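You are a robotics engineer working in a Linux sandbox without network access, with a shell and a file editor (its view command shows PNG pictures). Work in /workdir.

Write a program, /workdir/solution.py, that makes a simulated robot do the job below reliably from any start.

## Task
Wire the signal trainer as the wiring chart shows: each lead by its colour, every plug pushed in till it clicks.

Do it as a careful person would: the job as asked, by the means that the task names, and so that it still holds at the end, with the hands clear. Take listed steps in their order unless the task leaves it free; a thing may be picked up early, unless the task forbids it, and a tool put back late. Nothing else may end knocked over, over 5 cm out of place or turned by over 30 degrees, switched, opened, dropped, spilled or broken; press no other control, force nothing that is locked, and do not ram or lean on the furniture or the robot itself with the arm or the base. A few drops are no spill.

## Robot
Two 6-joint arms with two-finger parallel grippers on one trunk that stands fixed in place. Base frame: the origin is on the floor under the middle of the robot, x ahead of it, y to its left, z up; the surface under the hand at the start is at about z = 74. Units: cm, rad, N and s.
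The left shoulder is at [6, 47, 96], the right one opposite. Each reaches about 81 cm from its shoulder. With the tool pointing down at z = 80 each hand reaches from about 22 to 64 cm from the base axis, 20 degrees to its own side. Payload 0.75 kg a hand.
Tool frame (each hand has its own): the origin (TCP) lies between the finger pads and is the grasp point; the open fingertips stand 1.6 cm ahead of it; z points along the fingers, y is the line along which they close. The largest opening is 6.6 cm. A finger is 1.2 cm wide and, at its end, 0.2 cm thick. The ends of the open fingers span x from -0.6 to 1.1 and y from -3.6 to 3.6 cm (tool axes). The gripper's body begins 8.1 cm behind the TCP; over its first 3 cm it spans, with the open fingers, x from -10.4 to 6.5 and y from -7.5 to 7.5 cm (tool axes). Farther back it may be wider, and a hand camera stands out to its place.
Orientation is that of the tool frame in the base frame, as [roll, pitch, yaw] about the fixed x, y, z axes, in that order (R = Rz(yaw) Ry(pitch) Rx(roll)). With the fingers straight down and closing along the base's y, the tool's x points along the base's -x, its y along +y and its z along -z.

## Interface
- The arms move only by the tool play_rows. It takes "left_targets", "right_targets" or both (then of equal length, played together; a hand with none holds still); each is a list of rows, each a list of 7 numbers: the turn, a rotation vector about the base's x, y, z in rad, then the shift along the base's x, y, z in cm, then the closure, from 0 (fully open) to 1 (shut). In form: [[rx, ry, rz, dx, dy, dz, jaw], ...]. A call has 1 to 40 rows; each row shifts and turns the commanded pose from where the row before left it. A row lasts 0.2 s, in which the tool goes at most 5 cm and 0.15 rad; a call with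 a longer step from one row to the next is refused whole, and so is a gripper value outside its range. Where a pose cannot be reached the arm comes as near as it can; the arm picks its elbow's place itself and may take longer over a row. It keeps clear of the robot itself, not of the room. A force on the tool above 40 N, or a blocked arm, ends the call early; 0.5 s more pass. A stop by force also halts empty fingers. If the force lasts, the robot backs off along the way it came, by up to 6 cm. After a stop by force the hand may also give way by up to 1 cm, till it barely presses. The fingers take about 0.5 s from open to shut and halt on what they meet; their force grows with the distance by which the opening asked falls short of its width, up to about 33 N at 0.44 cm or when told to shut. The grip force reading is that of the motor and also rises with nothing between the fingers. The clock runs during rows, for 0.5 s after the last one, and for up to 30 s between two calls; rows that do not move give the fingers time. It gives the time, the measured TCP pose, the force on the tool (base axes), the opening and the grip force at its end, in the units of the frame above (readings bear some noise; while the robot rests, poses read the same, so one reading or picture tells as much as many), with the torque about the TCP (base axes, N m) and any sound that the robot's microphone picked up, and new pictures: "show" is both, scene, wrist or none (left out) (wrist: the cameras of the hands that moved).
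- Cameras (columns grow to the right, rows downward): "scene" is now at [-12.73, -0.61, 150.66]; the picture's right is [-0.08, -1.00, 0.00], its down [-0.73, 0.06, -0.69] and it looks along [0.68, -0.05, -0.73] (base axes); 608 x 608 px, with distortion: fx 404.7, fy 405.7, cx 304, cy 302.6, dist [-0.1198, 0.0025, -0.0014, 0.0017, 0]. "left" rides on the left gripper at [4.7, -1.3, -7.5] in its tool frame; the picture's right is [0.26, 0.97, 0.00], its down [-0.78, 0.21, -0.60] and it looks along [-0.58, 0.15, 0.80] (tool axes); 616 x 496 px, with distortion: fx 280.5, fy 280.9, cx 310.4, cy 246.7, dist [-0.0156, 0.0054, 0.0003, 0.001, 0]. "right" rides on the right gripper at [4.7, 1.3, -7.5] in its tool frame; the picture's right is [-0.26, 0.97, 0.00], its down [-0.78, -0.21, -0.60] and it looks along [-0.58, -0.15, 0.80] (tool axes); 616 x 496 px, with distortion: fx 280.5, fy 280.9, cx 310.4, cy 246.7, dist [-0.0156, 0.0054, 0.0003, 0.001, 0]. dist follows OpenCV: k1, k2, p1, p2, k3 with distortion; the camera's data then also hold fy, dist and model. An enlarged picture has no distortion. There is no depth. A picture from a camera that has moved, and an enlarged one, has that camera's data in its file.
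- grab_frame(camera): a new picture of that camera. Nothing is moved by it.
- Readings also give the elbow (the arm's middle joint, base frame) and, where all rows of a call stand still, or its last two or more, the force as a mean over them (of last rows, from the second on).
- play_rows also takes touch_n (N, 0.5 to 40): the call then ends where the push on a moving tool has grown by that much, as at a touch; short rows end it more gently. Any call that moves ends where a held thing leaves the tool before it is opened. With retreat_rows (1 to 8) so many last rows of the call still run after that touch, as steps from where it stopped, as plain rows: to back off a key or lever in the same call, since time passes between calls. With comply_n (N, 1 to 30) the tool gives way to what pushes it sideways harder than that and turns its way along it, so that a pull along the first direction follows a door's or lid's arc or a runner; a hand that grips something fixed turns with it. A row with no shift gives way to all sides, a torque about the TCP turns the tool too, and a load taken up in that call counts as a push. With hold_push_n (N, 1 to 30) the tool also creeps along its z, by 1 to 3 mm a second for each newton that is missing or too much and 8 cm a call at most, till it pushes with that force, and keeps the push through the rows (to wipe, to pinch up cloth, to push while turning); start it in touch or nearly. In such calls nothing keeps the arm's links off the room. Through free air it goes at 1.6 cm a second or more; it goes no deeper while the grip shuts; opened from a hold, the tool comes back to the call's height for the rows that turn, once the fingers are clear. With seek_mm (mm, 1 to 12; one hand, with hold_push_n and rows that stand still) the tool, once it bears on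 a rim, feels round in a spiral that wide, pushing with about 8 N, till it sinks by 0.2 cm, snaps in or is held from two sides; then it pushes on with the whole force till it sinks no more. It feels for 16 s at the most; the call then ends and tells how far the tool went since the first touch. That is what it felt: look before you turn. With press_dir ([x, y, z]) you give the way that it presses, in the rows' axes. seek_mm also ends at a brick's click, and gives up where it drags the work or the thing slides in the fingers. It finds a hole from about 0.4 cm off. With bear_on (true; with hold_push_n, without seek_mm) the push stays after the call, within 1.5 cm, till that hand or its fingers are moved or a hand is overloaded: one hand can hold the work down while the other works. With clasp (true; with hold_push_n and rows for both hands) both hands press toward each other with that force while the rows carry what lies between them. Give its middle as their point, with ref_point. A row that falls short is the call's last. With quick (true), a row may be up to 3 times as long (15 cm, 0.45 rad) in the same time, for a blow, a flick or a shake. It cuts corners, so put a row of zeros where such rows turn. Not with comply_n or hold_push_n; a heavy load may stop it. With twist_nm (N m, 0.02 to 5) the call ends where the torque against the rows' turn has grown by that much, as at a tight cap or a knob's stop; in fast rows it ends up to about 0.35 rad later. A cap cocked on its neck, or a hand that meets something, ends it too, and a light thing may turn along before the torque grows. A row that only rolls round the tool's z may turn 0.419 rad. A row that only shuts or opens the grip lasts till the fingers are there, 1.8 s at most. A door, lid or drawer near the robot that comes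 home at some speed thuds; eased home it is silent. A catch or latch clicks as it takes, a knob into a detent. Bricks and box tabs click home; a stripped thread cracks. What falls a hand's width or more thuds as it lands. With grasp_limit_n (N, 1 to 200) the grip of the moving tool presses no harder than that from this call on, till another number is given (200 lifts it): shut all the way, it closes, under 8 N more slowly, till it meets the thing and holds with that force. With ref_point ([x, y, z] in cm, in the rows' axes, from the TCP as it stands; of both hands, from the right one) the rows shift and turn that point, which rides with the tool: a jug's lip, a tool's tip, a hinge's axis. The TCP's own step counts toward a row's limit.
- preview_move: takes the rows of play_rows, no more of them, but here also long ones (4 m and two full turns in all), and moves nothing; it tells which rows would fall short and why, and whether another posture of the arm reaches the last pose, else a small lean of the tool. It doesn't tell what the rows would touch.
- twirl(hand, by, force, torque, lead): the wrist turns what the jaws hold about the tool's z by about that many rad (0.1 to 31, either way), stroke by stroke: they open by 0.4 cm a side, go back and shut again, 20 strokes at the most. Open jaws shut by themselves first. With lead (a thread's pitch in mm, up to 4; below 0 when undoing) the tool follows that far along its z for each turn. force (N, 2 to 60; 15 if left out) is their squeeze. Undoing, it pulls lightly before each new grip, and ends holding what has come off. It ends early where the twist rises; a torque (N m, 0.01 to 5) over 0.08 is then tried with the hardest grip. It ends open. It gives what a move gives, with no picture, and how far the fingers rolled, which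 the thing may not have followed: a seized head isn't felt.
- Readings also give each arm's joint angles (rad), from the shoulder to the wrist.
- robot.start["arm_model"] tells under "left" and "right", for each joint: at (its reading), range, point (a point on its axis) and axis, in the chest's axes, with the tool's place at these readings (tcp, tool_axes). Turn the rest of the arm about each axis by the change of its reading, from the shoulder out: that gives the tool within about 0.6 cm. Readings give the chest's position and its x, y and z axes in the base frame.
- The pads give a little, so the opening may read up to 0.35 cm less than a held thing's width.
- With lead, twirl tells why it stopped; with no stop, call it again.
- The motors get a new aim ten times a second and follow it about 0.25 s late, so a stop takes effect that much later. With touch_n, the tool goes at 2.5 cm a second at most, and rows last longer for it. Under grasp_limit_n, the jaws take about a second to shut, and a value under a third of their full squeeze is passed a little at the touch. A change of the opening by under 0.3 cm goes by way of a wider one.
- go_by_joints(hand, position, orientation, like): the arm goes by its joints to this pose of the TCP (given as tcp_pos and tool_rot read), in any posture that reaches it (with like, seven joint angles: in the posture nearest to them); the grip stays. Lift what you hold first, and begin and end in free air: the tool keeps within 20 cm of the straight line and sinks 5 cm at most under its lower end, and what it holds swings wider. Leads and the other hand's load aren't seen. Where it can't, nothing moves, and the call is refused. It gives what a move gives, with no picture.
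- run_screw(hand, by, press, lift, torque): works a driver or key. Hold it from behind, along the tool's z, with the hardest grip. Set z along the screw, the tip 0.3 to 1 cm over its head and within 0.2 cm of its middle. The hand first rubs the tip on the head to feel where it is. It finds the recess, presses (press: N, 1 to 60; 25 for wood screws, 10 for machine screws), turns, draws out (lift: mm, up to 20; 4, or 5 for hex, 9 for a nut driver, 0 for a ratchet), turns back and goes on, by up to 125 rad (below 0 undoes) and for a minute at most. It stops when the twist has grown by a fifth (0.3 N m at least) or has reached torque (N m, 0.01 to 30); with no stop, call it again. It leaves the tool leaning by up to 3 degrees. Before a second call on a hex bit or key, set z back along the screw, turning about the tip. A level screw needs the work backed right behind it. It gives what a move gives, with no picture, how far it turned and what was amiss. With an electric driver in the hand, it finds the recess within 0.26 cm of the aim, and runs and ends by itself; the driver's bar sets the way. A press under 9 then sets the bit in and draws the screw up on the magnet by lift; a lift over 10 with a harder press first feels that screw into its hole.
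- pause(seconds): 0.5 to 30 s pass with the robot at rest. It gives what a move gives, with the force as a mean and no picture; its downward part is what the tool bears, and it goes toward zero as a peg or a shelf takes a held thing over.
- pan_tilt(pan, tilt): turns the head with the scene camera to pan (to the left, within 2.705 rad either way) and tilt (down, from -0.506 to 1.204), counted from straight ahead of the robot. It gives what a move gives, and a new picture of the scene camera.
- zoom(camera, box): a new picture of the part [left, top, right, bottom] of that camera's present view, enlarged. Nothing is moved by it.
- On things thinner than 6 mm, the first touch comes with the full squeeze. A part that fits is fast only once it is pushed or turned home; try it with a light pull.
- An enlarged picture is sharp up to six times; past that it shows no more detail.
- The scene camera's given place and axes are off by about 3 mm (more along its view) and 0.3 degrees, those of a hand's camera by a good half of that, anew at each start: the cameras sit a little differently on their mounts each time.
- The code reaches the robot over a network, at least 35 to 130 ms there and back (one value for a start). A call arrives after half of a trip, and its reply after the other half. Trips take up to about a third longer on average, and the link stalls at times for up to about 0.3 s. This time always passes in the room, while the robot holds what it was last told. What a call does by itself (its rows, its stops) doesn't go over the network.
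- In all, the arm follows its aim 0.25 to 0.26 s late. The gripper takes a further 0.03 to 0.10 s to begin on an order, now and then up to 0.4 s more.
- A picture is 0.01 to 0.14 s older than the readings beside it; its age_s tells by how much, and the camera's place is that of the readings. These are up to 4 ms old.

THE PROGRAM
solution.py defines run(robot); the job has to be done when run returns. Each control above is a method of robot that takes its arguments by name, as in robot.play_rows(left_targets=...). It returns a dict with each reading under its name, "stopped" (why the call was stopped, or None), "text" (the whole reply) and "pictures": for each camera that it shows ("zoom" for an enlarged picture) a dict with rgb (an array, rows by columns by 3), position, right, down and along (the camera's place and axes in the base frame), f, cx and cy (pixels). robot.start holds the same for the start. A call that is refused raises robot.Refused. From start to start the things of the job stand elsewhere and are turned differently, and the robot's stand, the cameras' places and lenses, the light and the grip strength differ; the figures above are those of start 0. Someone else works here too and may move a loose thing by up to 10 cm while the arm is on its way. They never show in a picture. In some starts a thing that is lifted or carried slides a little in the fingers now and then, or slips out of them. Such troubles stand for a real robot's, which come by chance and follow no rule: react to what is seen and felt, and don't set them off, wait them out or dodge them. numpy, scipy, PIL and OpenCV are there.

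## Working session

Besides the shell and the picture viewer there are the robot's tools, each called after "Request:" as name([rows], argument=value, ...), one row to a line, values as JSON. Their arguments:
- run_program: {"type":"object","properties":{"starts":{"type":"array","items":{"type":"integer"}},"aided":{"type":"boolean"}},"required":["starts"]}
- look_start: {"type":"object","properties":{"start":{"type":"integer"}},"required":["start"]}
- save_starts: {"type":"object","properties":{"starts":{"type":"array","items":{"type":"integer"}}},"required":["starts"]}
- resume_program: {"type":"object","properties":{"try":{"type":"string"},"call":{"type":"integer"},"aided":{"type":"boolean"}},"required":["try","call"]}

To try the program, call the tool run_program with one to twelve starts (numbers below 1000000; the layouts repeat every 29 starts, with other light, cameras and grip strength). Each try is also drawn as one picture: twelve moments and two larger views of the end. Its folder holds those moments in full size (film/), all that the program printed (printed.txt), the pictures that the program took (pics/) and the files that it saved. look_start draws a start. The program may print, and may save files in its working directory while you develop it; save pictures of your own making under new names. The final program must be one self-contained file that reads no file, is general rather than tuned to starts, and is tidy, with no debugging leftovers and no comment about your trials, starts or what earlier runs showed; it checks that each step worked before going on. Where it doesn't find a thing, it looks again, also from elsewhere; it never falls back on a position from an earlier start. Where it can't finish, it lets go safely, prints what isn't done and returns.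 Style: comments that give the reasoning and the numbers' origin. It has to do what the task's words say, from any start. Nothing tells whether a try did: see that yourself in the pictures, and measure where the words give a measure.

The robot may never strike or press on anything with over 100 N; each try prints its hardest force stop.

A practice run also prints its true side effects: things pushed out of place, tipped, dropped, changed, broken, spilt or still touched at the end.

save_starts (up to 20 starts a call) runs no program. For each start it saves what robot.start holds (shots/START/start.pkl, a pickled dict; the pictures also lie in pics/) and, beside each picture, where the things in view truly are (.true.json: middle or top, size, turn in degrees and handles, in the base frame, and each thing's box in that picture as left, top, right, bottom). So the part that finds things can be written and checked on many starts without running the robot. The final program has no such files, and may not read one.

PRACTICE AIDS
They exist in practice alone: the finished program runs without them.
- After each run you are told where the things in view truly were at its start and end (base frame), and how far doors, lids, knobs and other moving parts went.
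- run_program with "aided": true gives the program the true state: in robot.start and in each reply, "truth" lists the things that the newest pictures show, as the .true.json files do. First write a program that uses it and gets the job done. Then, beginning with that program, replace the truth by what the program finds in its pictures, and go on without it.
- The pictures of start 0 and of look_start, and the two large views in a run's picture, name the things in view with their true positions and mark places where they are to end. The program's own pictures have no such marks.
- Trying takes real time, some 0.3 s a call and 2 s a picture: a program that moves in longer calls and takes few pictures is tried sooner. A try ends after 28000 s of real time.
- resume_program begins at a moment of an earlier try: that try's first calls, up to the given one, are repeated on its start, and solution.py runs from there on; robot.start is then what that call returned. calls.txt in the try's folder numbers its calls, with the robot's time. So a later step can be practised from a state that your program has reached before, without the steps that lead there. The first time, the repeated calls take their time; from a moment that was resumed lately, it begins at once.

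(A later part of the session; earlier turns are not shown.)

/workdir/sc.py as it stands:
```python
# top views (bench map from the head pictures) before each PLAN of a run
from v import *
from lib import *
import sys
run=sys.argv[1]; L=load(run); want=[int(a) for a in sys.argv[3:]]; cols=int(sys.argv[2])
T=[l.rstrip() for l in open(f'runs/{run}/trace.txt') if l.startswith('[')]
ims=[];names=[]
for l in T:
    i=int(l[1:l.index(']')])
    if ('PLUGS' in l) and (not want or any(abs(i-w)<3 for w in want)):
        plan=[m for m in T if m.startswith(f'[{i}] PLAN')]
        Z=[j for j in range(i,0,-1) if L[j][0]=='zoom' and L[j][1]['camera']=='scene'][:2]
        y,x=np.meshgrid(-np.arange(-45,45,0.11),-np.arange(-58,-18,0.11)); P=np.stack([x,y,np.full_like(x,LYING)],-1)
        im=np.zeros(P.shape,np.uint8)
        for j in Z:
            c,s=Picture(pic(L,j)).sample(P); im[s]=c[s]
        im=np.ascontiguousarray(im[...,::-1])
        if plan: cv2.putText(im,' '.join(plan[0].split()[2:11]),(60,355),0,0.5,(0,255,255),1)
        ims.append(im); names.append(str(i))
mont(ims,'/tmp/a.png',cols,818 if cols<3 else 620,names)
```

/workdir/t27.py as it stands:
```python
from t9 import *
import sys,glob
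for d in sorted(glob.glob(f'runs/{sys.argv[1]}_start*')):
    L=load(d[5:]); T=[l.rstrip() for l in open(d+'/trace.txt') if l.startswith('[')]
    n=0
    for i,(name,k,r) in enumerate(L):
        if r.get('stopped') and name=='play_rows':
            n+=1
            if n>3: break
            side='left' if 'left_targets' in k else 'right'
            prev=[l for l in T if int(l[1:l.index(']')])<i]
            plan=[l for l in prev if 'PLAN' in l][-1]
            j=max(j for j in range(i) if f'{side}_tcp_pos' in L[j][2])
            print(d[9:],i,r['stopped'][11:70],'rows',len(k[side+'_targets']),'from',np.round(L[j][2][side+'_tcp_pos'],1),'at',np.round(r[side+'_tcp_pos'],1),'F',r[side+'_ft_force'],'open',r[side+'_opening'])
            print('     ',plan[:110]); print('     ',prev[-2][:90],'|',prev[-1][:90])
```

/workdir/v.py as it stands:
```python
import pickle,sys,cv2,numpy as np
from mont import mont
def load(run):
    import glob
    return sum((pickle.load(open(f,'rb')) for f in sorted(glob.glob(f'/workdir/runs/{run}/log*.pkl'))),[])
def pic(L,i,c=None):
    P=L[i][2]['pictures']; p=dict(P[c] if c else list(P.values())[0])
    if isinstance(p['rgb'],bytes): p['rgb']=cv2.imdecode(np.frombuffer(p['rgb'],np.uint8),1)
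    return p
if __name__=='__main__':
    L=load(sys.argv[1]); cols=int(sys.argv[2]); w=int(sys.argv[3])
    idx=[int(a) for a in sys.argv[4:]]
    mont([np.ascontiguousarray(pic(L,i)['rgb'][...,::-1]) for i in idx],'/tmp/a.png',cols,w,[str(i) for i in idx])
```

```bash
cd /workdir; python3 sc.py 015_start9 3 && cp /tmp/a.png /tmp/b.png; python3 sc.py 015_start1 3; python3 t27.py 015
```

```text
start1 470 row 5 (left hand): the force on the tool passed its limit a rows 13 from [32.8 12.4 79. ] at [32.5 14.1 84.7] F [-4.4, 6.4, 1.7] open 2.29
      [448] PLAN Relay red [38.88 -7.88 74.65] -120.0 left [ 1.    0.49 -0.35  0.  ] cost 4.57 3.07 [35.4  12.46 74.
      [466]   lower [-0.03  0.08 -0.33] [ 18.2 -24.5  10.7] | [469]   travel left [ 30.  42. 100.] [-1.41]
start10 550 row 4 (left hand): the arm was blocked; the commanded pose  rows 4 from [39.4 -0.4 76.6] at [40.2  0.  76.2] F [4.0, -2.0, -1.4] open 1.22
      [534] PLAN Relay green [36.75  9.12 74.65] 90.0 left [1.  0.  0.  0.9] cost 6.26 4.76 [37.53 -1.6  74.65] -5.8
      [548]   lower [-1.63 -1.05  0.14] [-2.4 21.2  3. ] | [549]   lower [-1.2  -0.68  0.06] [-0.4 24.1  4.7]
start10 575 row 13 (right hand): the force on the tool passed its limit rows 16 from [36.5  7.5 78.4] at [38.9 -0.6 82.7] F [3.8, 4.7, -0.5] open 1.2
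      [562] PLAN Relay green [37.88  9.5  74.65] 90.0 right [ 0.    0.49  0.17 -2.7 ] cost 7.97 7.97 [41.52 -6.6  74
      [573]   gripped 1.2 | [574]   travel right [38.61 -6.3  79.19] [-4.1]
start10 601 row 9 (right hand): the force on the tool passed its limit  rows 15 from [38.1  7.5 78. ] at [39.2  3.1 82.6] F [2.3, 3.6, -1.6] open 1.22
      [587] PLAN Relay green [39.    7.12 74.65] 70.0 right [0.   0.49 0.   0.  ] cost 6.49 7.99 [41.52 -6.6  74.65]
      [599]   gripped 1.23 | [600]   travel right [41.29 -6.58 78.94] [-2.57]
start16 329 row 4 (right hand): the force on the tool passed its limit  rows 11 from [ 40.  -13.3  80. ] at [ 40.3 -15.4  84.8] F [-6.2, -7.1, 0.3] open 1.28
      [305] PLAN Relay green [40.75 -3.88 74.65] 70.0 right [ 0.    0.26  0.   -2.7 ] cost 1.83 0.33 [ 42.74 -15.07 
      [325]   lower [-0.17 -0.   -0.6 ] [ 1.5 -1.3 19.3] | [328]   travel right [ 30. -42. 100.] [-6.25]
start2 436 row 7 (right hand): the arm was blocked; the commanded pose rows 7 from [41.3 -0.3 77.7] at [41.7 -0.7 77.1] F [-6.7, -10.2, 1.8] open 1.2
      [422] PLAN Relay red [39.12 -8.75 74.65] -90.0 right [1.  0.  0.  0.9] cost 5.77 4.27 [38.07  2.15 74.65] 5.6 
      [433]   travel right [38.83  0.88 79.24] [-3.18] | [435]   lower [-2.48  1.66 -0.08] [  5.8 -10.1   4.5]
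start2 462 row 10 (right hand): the arm was blocked; the commanded pos rows 10 from [40.7 -2.6 78.1] at [42.3 -2.3 76.9] F [1.0, -2.4, 0.3] open 1.2
      [448] PLAN Relay red [38.5  -9.38 74.65] -90.0 right [1. 0. 0. 0.] cost 5.25 5.25 [38.07  2.15 74.65] 5.6 -0.3
      [459]   gripped 1.2 | [460]   travel right [37.93  0.79 78.96] [-3.6]
start3 292 row 5 (left hand): the force on the tool passed its limit a rows 6 from [50.3 -3.3 78.4] at [50.4 -3.2 78.1] F [-3.6, 3.9, 1.9] open 1.2
      [267] PLAN Direct green [44.5   7.62 74.65] 60.0 left [1.   0.49 0.17 0.  ] cost 2.9 -1.1 6 0.44
      [289]   disc [-0.   -0.02  0.02] 0.88 tip [ 0.    1.1  -0.07] [-25.8   0.2   1.2] | [291]   disc [ 0.03  0.   -0.01] 0.8 tip [-0.03  0.71 -0.15] [-26.3   0.7   1. ]
start3 465 row 1 (left hand): the force on the tool passed its limit a rows 1 from [44.6 10.8 76. ] at [46.1 11.7 76.4] F [-1.1, 0.5, -0.1] open 1.2
      [454] PLAN Relay green [44.5   9.88 74.65] 100.0 left [1.   0.   0.17 0.9 ] cost 5.38 4.38 [38.39 -2.48 74.65]
      [463]   lower [ 0.24  0.35 -0.44] [ 1.4 -3.5 13.4] | [464]   grasp miss [ 0.37 -0.22 -0.34]
start3 520 row 16 (left hand): the arm was blocked; the commanded pose rows 17 from [45.5 10.6 78.4] at [46.1  5.9 77.2] F [-6.8, 11.4, 0.8] open 1.18
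      [508] PLAN Relay green [45.25 10.12 74.65] 90.0 left [1.   0.26 0.17 0.9 ] cost 5.08 5.58 [38.38 -4.98 74.65] 
      [518]   gripped 1.19 | [519]   travel left [38.9  -3.69 78.99] [-0.55]
start6 112 row 4 (right hand): the force on the tool passed its limit  rows 4 from [ 50.5 -13.6  78.4] at [ 50.4 -13.2  78.2] F [0.1, -0.5, 0.5] open 1.2
      [75] PLAN Direct black [ 35.62 -11.38  74.65] 170.0 right [1.   0.49 0.   0.  ] cost 0.22 -3.78 8 0.0
      [110]   ask [ 0.6  -0.11 -0.12  3.  ] [ 0.44  0.06 -0.2 ] [-21.   -8.    2.1] | [111]   ask [ 0.9  -0.11 -0.12  3.  ] [ 0.45  0.1  -0.23] [-25.9 -10.5   3.3]
start8 262 row 3 (right hand): the force on the tool passed its limit  rows 3 from [49. -5. 77.] at [48.9 -5.8 77.5] F [3.1, 2.5, -3.3] open 0.25
      [250] PLAN Relay green [55.25 -4.75 74.65] -10.0 right [ 1.    0.49 -0.17 -2.7 ] cost 4.32 -0.18 [43.91 -7.4  
      [260]   grasp miss [-0.02 -0.04  0.56] | [261]   gripped 0.26
start8 264 row 7 (right hand): the force on the tool passed its limit  rows 7 from [48.9 -3.9 77.2] at [49.1 -4.  76.2] F [-5.6, -6.3, 3.9] open 0.22
      [250] PLAN Relay green [55.25 -4.75 74.65] -10.0 right [ 1.    0.49 -0.17 -2.7 ] cost 4.32 -0.18 [43.91 -7.4  
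      [262] SETBACK the right hand was stopped: stopped in row 3 (right hand): the force on the  | [262]   travel right [51.77 -4.84 78.59] [2.12 2.12 2.12 2.12 2.12 2.12]
start8 266 row 5 (right hand): the force on the tool passed its limit  rows 6 from [49.  -3.8 77.6] at [49.2 -3.2 77. ] F [-6.5, -7.2, 3.8] open 0.24
      [250] PLAN Relay green [55.25 -4.75 74.65] -10.0 right [ 1.    0.49 -0.17 -2.7 ] cost 4.32 -0.18 [43.91 -7.4  
      [262]   travel right [51.77 -4.84 78.59] [2.12 2.12 2.12 2.12 2.12 2.12] | [264]   travel right [51.77 -4.84 78.59] [2.12 2.12 2.12 2.12 2.12 2.12]
start9 110 row 4 (left hand): the arm was blocked (hand on something o rows 6 from [48.1  6.6 83. ] at [49.2  7.6 82.6] F [4.7, -2.8, -3.9] open 1.33
      [90] PLAN Direct green [42.62 12.88 74.65] 80.0 left [1.   0.49 0.17 0.  ] cost 3.41 -0.59 6 0.35
      [107]   travel left [46.18  5.07 83.88] [-1.47] | [109]   socket [-0.96  0.38  1.08 -0.01 -4.25 -2.55]
start9 388 row 15 (left hand): the force on the tool passed its limit  rows 34 from [35.2 -1.4 77.5] at [37.5  4.3 82.2] F [5.7, -8.1, -0.5] open 1.22
      [375] PLAN Relay red [35.25 -2.75 74.65] -100.0 left [ 1.    0.49  0.   -0.9 ] cost 3.15 1.65 [37.01 17.42 74.
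      [386]   gripped 1.21 | [387]   travel left [35.68 16.51 77.86] [-2.53]
start9 560 row 16 (left hand): the force on the tool passed its limit  rows 30 from [39.6  0.4 78.3] at [38.7  2.8 82.1] F [1.9, -2.9, -1.6] open 1.07
      [546] PLAN Relay red [40.88  0.12 74.65] -160.0 left [ 0.   -0.26 -0.17 -0.9 ] cost 4.17 2.67 [39.   12.41 74.
      [558]   gripped 1.26 | [559]   travel left [38.69 12.2  78.86] [-3.55]
```

View /tmp/b.png

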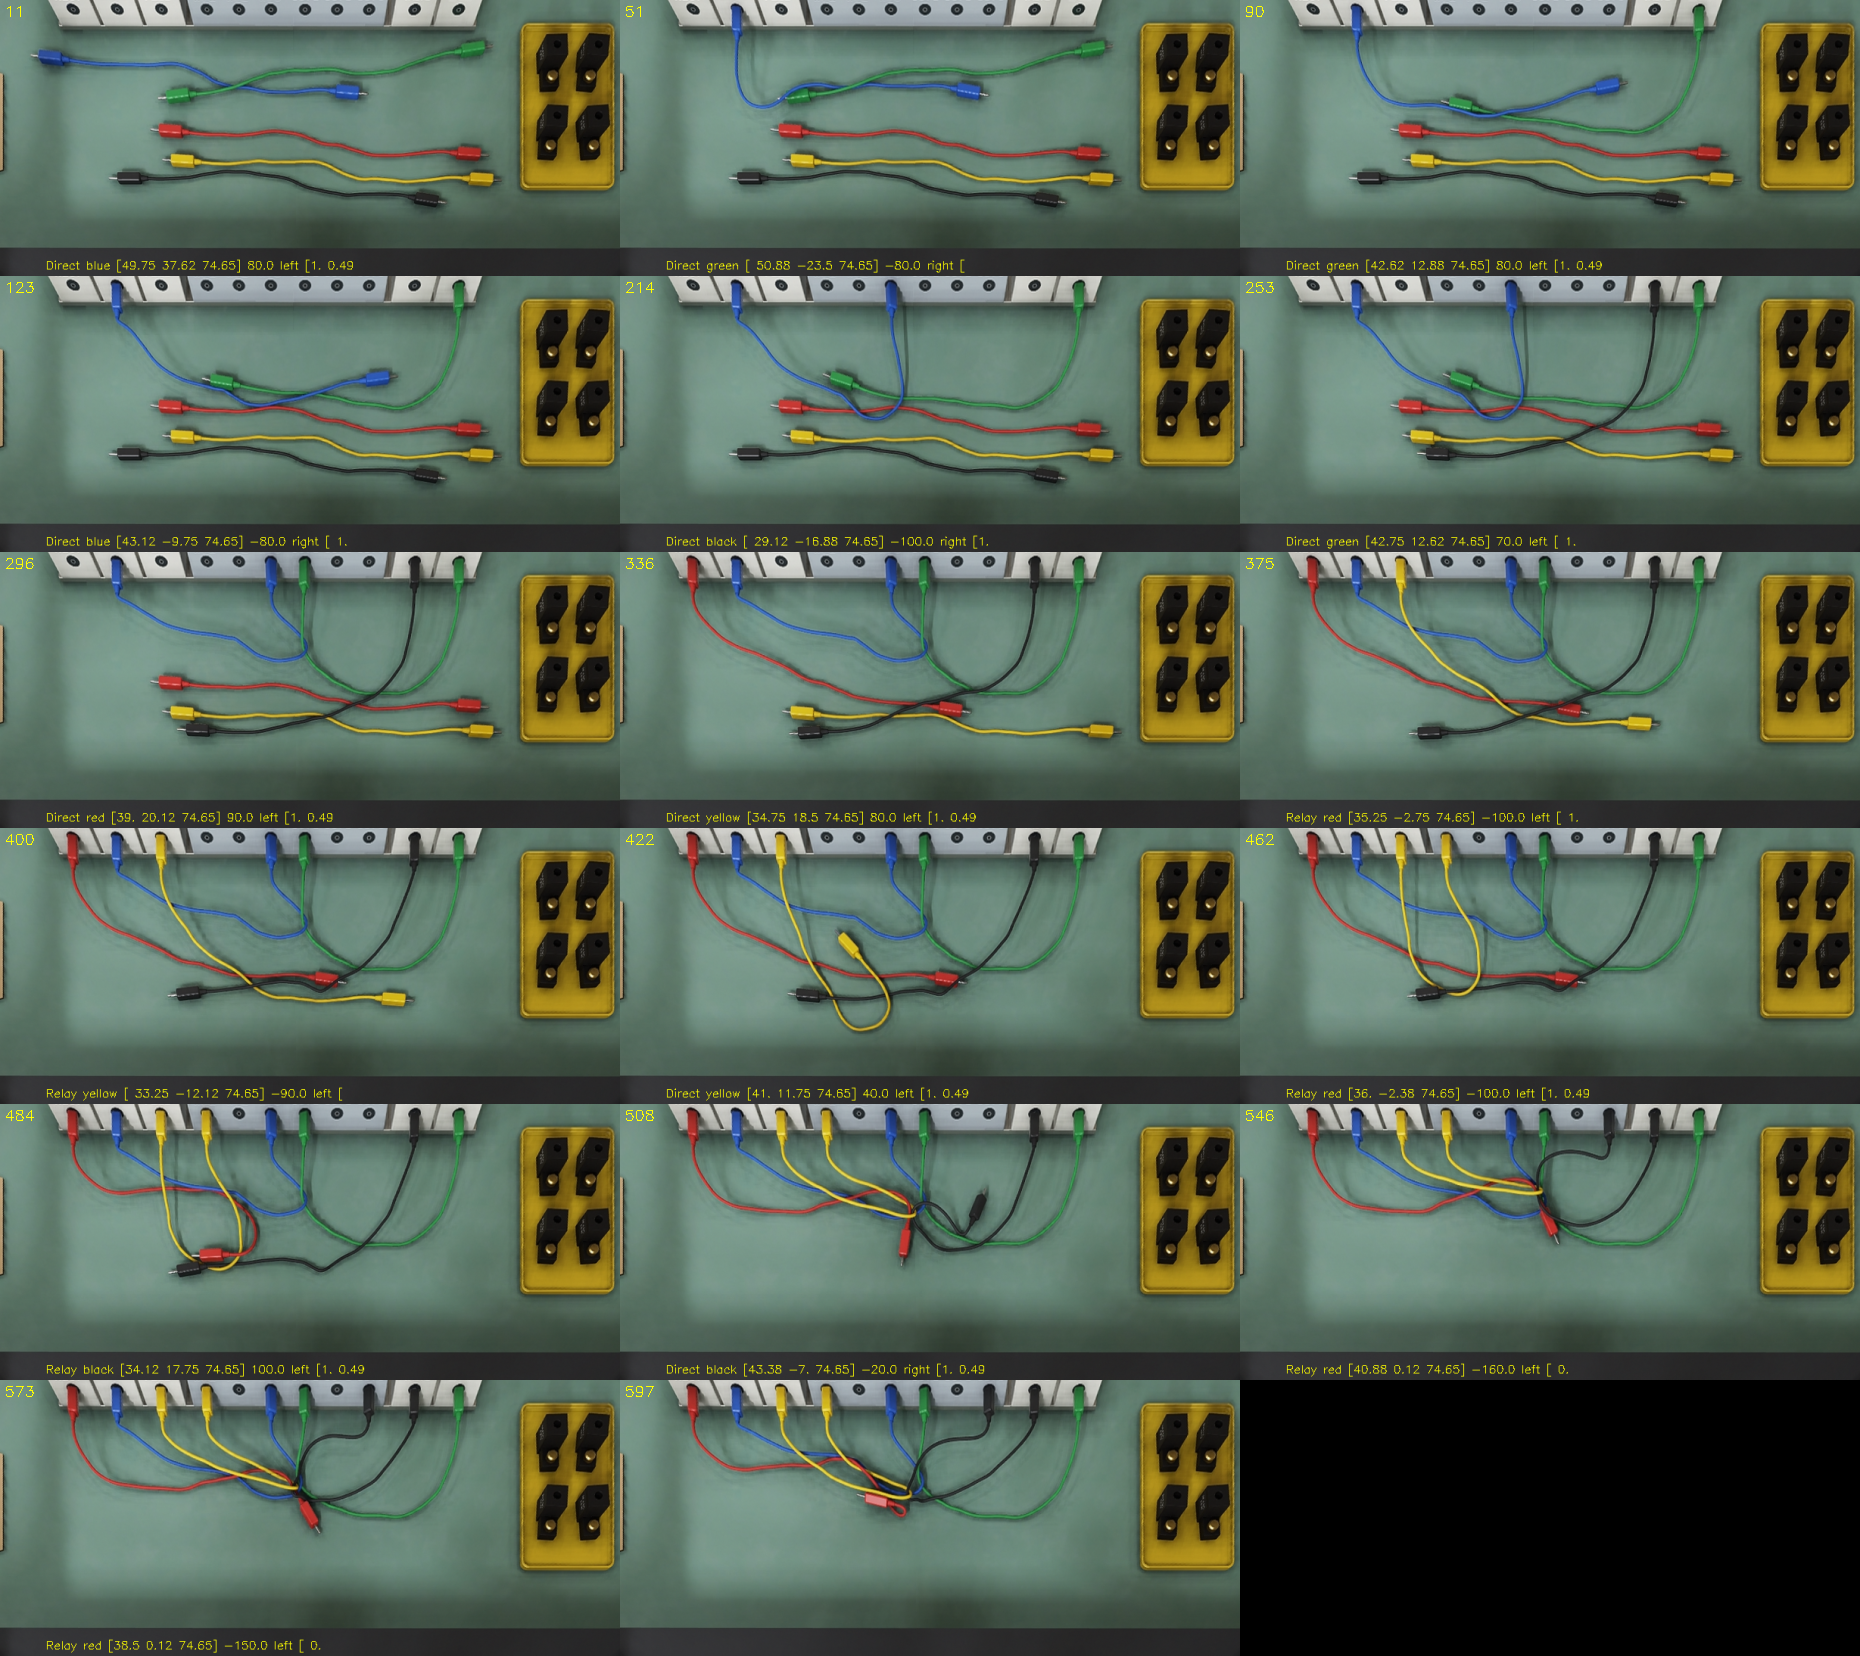

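View /tmp/a.png

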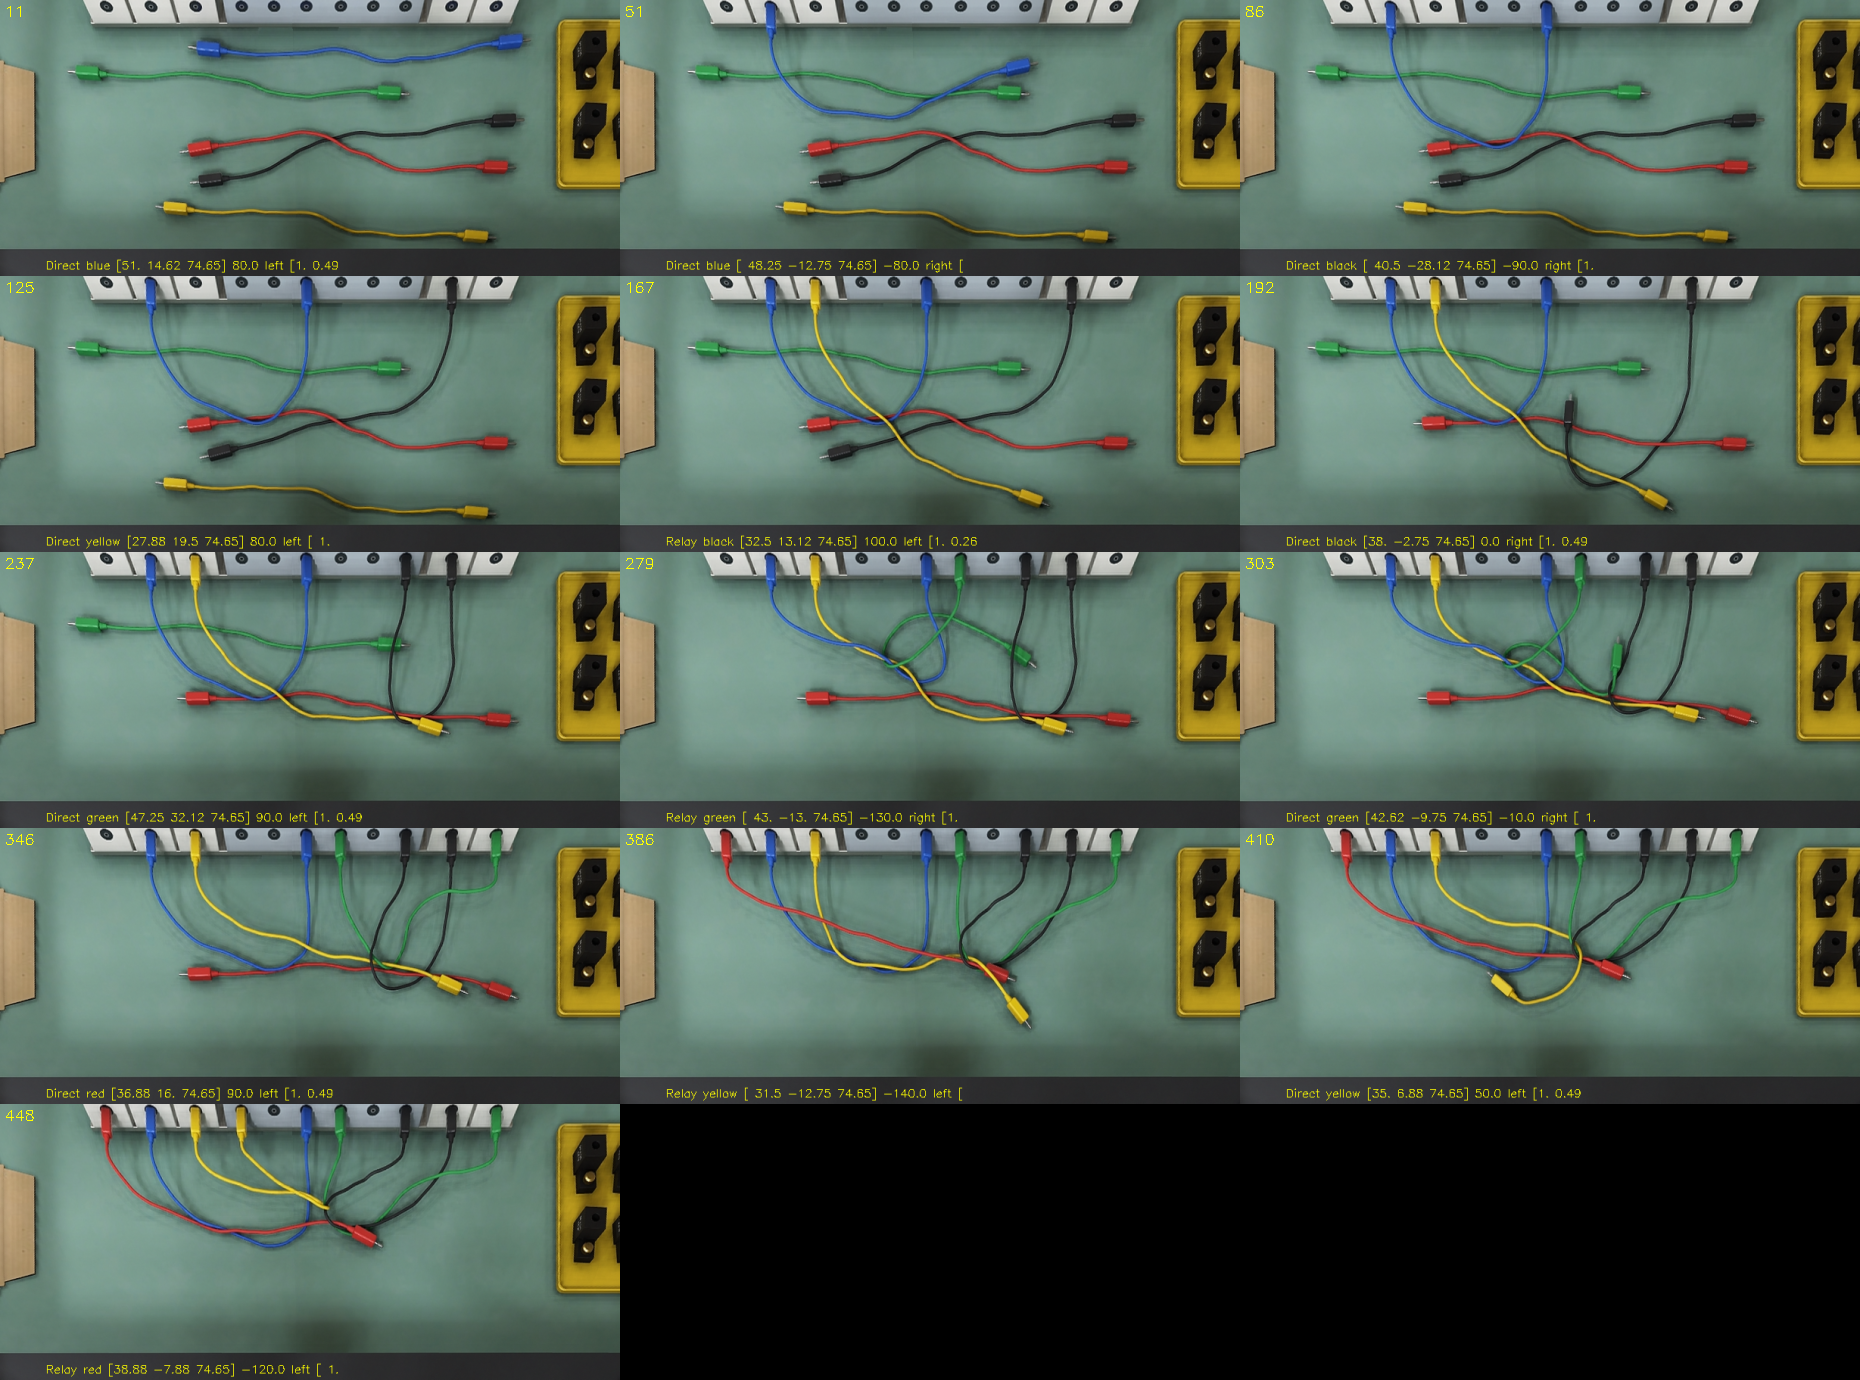

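```bash
cd /workdir; python3 sc.py 015_start8 3 && cp /tmp/a.png /tmp/b.png; python3 sc.py 015_start6 3; grep -E "PLAN|SETBACK|HEARD|seated" runs/015_start8/trace.txt | cut -c1-170 | head -50
```

```text
[11] PLAN Direct blue [51.25 24.5  74.65] 90.0 left [1.   0.49 0.35 0.  ] cost 1.37 -1.63 1 -0.17
[49]   seated 1 blue 999999999999990000
[49] PLAN Direct blue [48.62 -9.25 74.65] -70.0 right [ 1.    0.49 -0.35  0.  ] cost 3.97 -3.03 5 -0.52
[87]   seated 1 blue 999999999999990000
[87]   seated 5 blue 999999999999998000
[87] PLAN Direct yellow [28.25 22.38 74.65] 100.0 left [1.   0.49 0.   0.  ] cost 0.13 0.13 2 -0.09
[125]   seated 1 blue 999999999999990000
[125]   seated 5 blue 999999999999998000
[125]   seated 2 yellow 999999999999990000
[125] PLAN Direct green [ 43.5  -17.25  74.65] -90.0 right [ 1.    0.49 -0.17  0.  ] cost 0.63 0.63 10 0.09
[168]   seated 1 blue 999999999999990000
[168]   seated 5 blue 999999999999998000
[168]   seated 2 yellow 999999999999990000
[168]   seated 10 green 999999999999990000
[168] PLAN Direct red [38.62 31.88 74.65] 90.0 left [1.   0.49 0.   0.  ] cost 0.72 0.72 0 -0.26
[206]   seated 1 blue 999999999999990000
[206]   seated 5 blue 999999999999997000
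[206]   seated 2 yellow 999999999999990000
[206]   seated 10 green 999999999999990000
[206]   seated 0 red 999999999999993000
[206] PLAN Direct green [40.75 10.75 74.65] 60.0 left [1.   0.49 0.17 0.  ] cost 3.92 -0.08 6 0.35
[250]   seated 1 blue 999999999999990000
[250]   seated 5 blue 999999999999000000
[250]   seated 2 yellow 999999999999990000
[250]   seated 10 green 999999999999990000
[250]   seated 0 red 999999999999993000
[250]   seated 6 green 000000000000000000
[250] PLAN Relay green [55.25 -4.75 74.65] -10.0 right [ 1.    0.49 -0.17 -2.7 ] cost 4.32 -0.18 [43.91 -7.4  74.65] -5.6 0.0
[262] SETBACK the right hand was stopped: stopped in row 3 (right hand): the force on the tool passed its limit at 40 N (the readings are from after the stop); the comman
[271]   seated 1 blue 999999999999990000
[271]   seated 5 blue 999999999999700000
[271]   seated 2 yellow 999999999999990000
[271]   seated 10 green 999999999999990000
[271]   seated 0 red 999999999999992000
[271] PLAN Relay yellow [36.38 -2.5  74.65] -170.0 left [ 0.   -0.26 -0.17  0.  ] cost 2.74 1.24 [35.82 21.48 74.65] 34.6 0.0
[295]   seated 1 blue 999999999999990000
[295]   seated 5 blue 999999999999998000
[295]   seated 2 yellow 999999999999990000
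[295]   seated 10 green 999999999999990000
[295]   seated 0 red 999999999999993000
[295] PLAN Direct yellow [36.25 20.75 74.65] 40.0 left [1.   0.49 0.   0.  ] cost 0.01 -3.99 3 0.0
[334]   seated 1 blue 999999999999990000
[334]   seated 5 blue 999999999999997000
[334]   seated 2 yellow 999999999999990000
[334]   seated 10 green 999999999999990000
[334]   seated 0 red 999999999999992000
[334]   seated 3 yellow 999999999999990000
[334] PLAN Relay green [55.5  -3.75 74.65] -20.0 right [ 1.    0.26 -0.35 -2.7 ] cost 5.11 2.11 [43.92 -9.9  74.65] -5.6 0.0
[345] SETBACK the fingers closed to 0.06 cm on the green plug
[350]   seated 1 blue 999999999999990000
```

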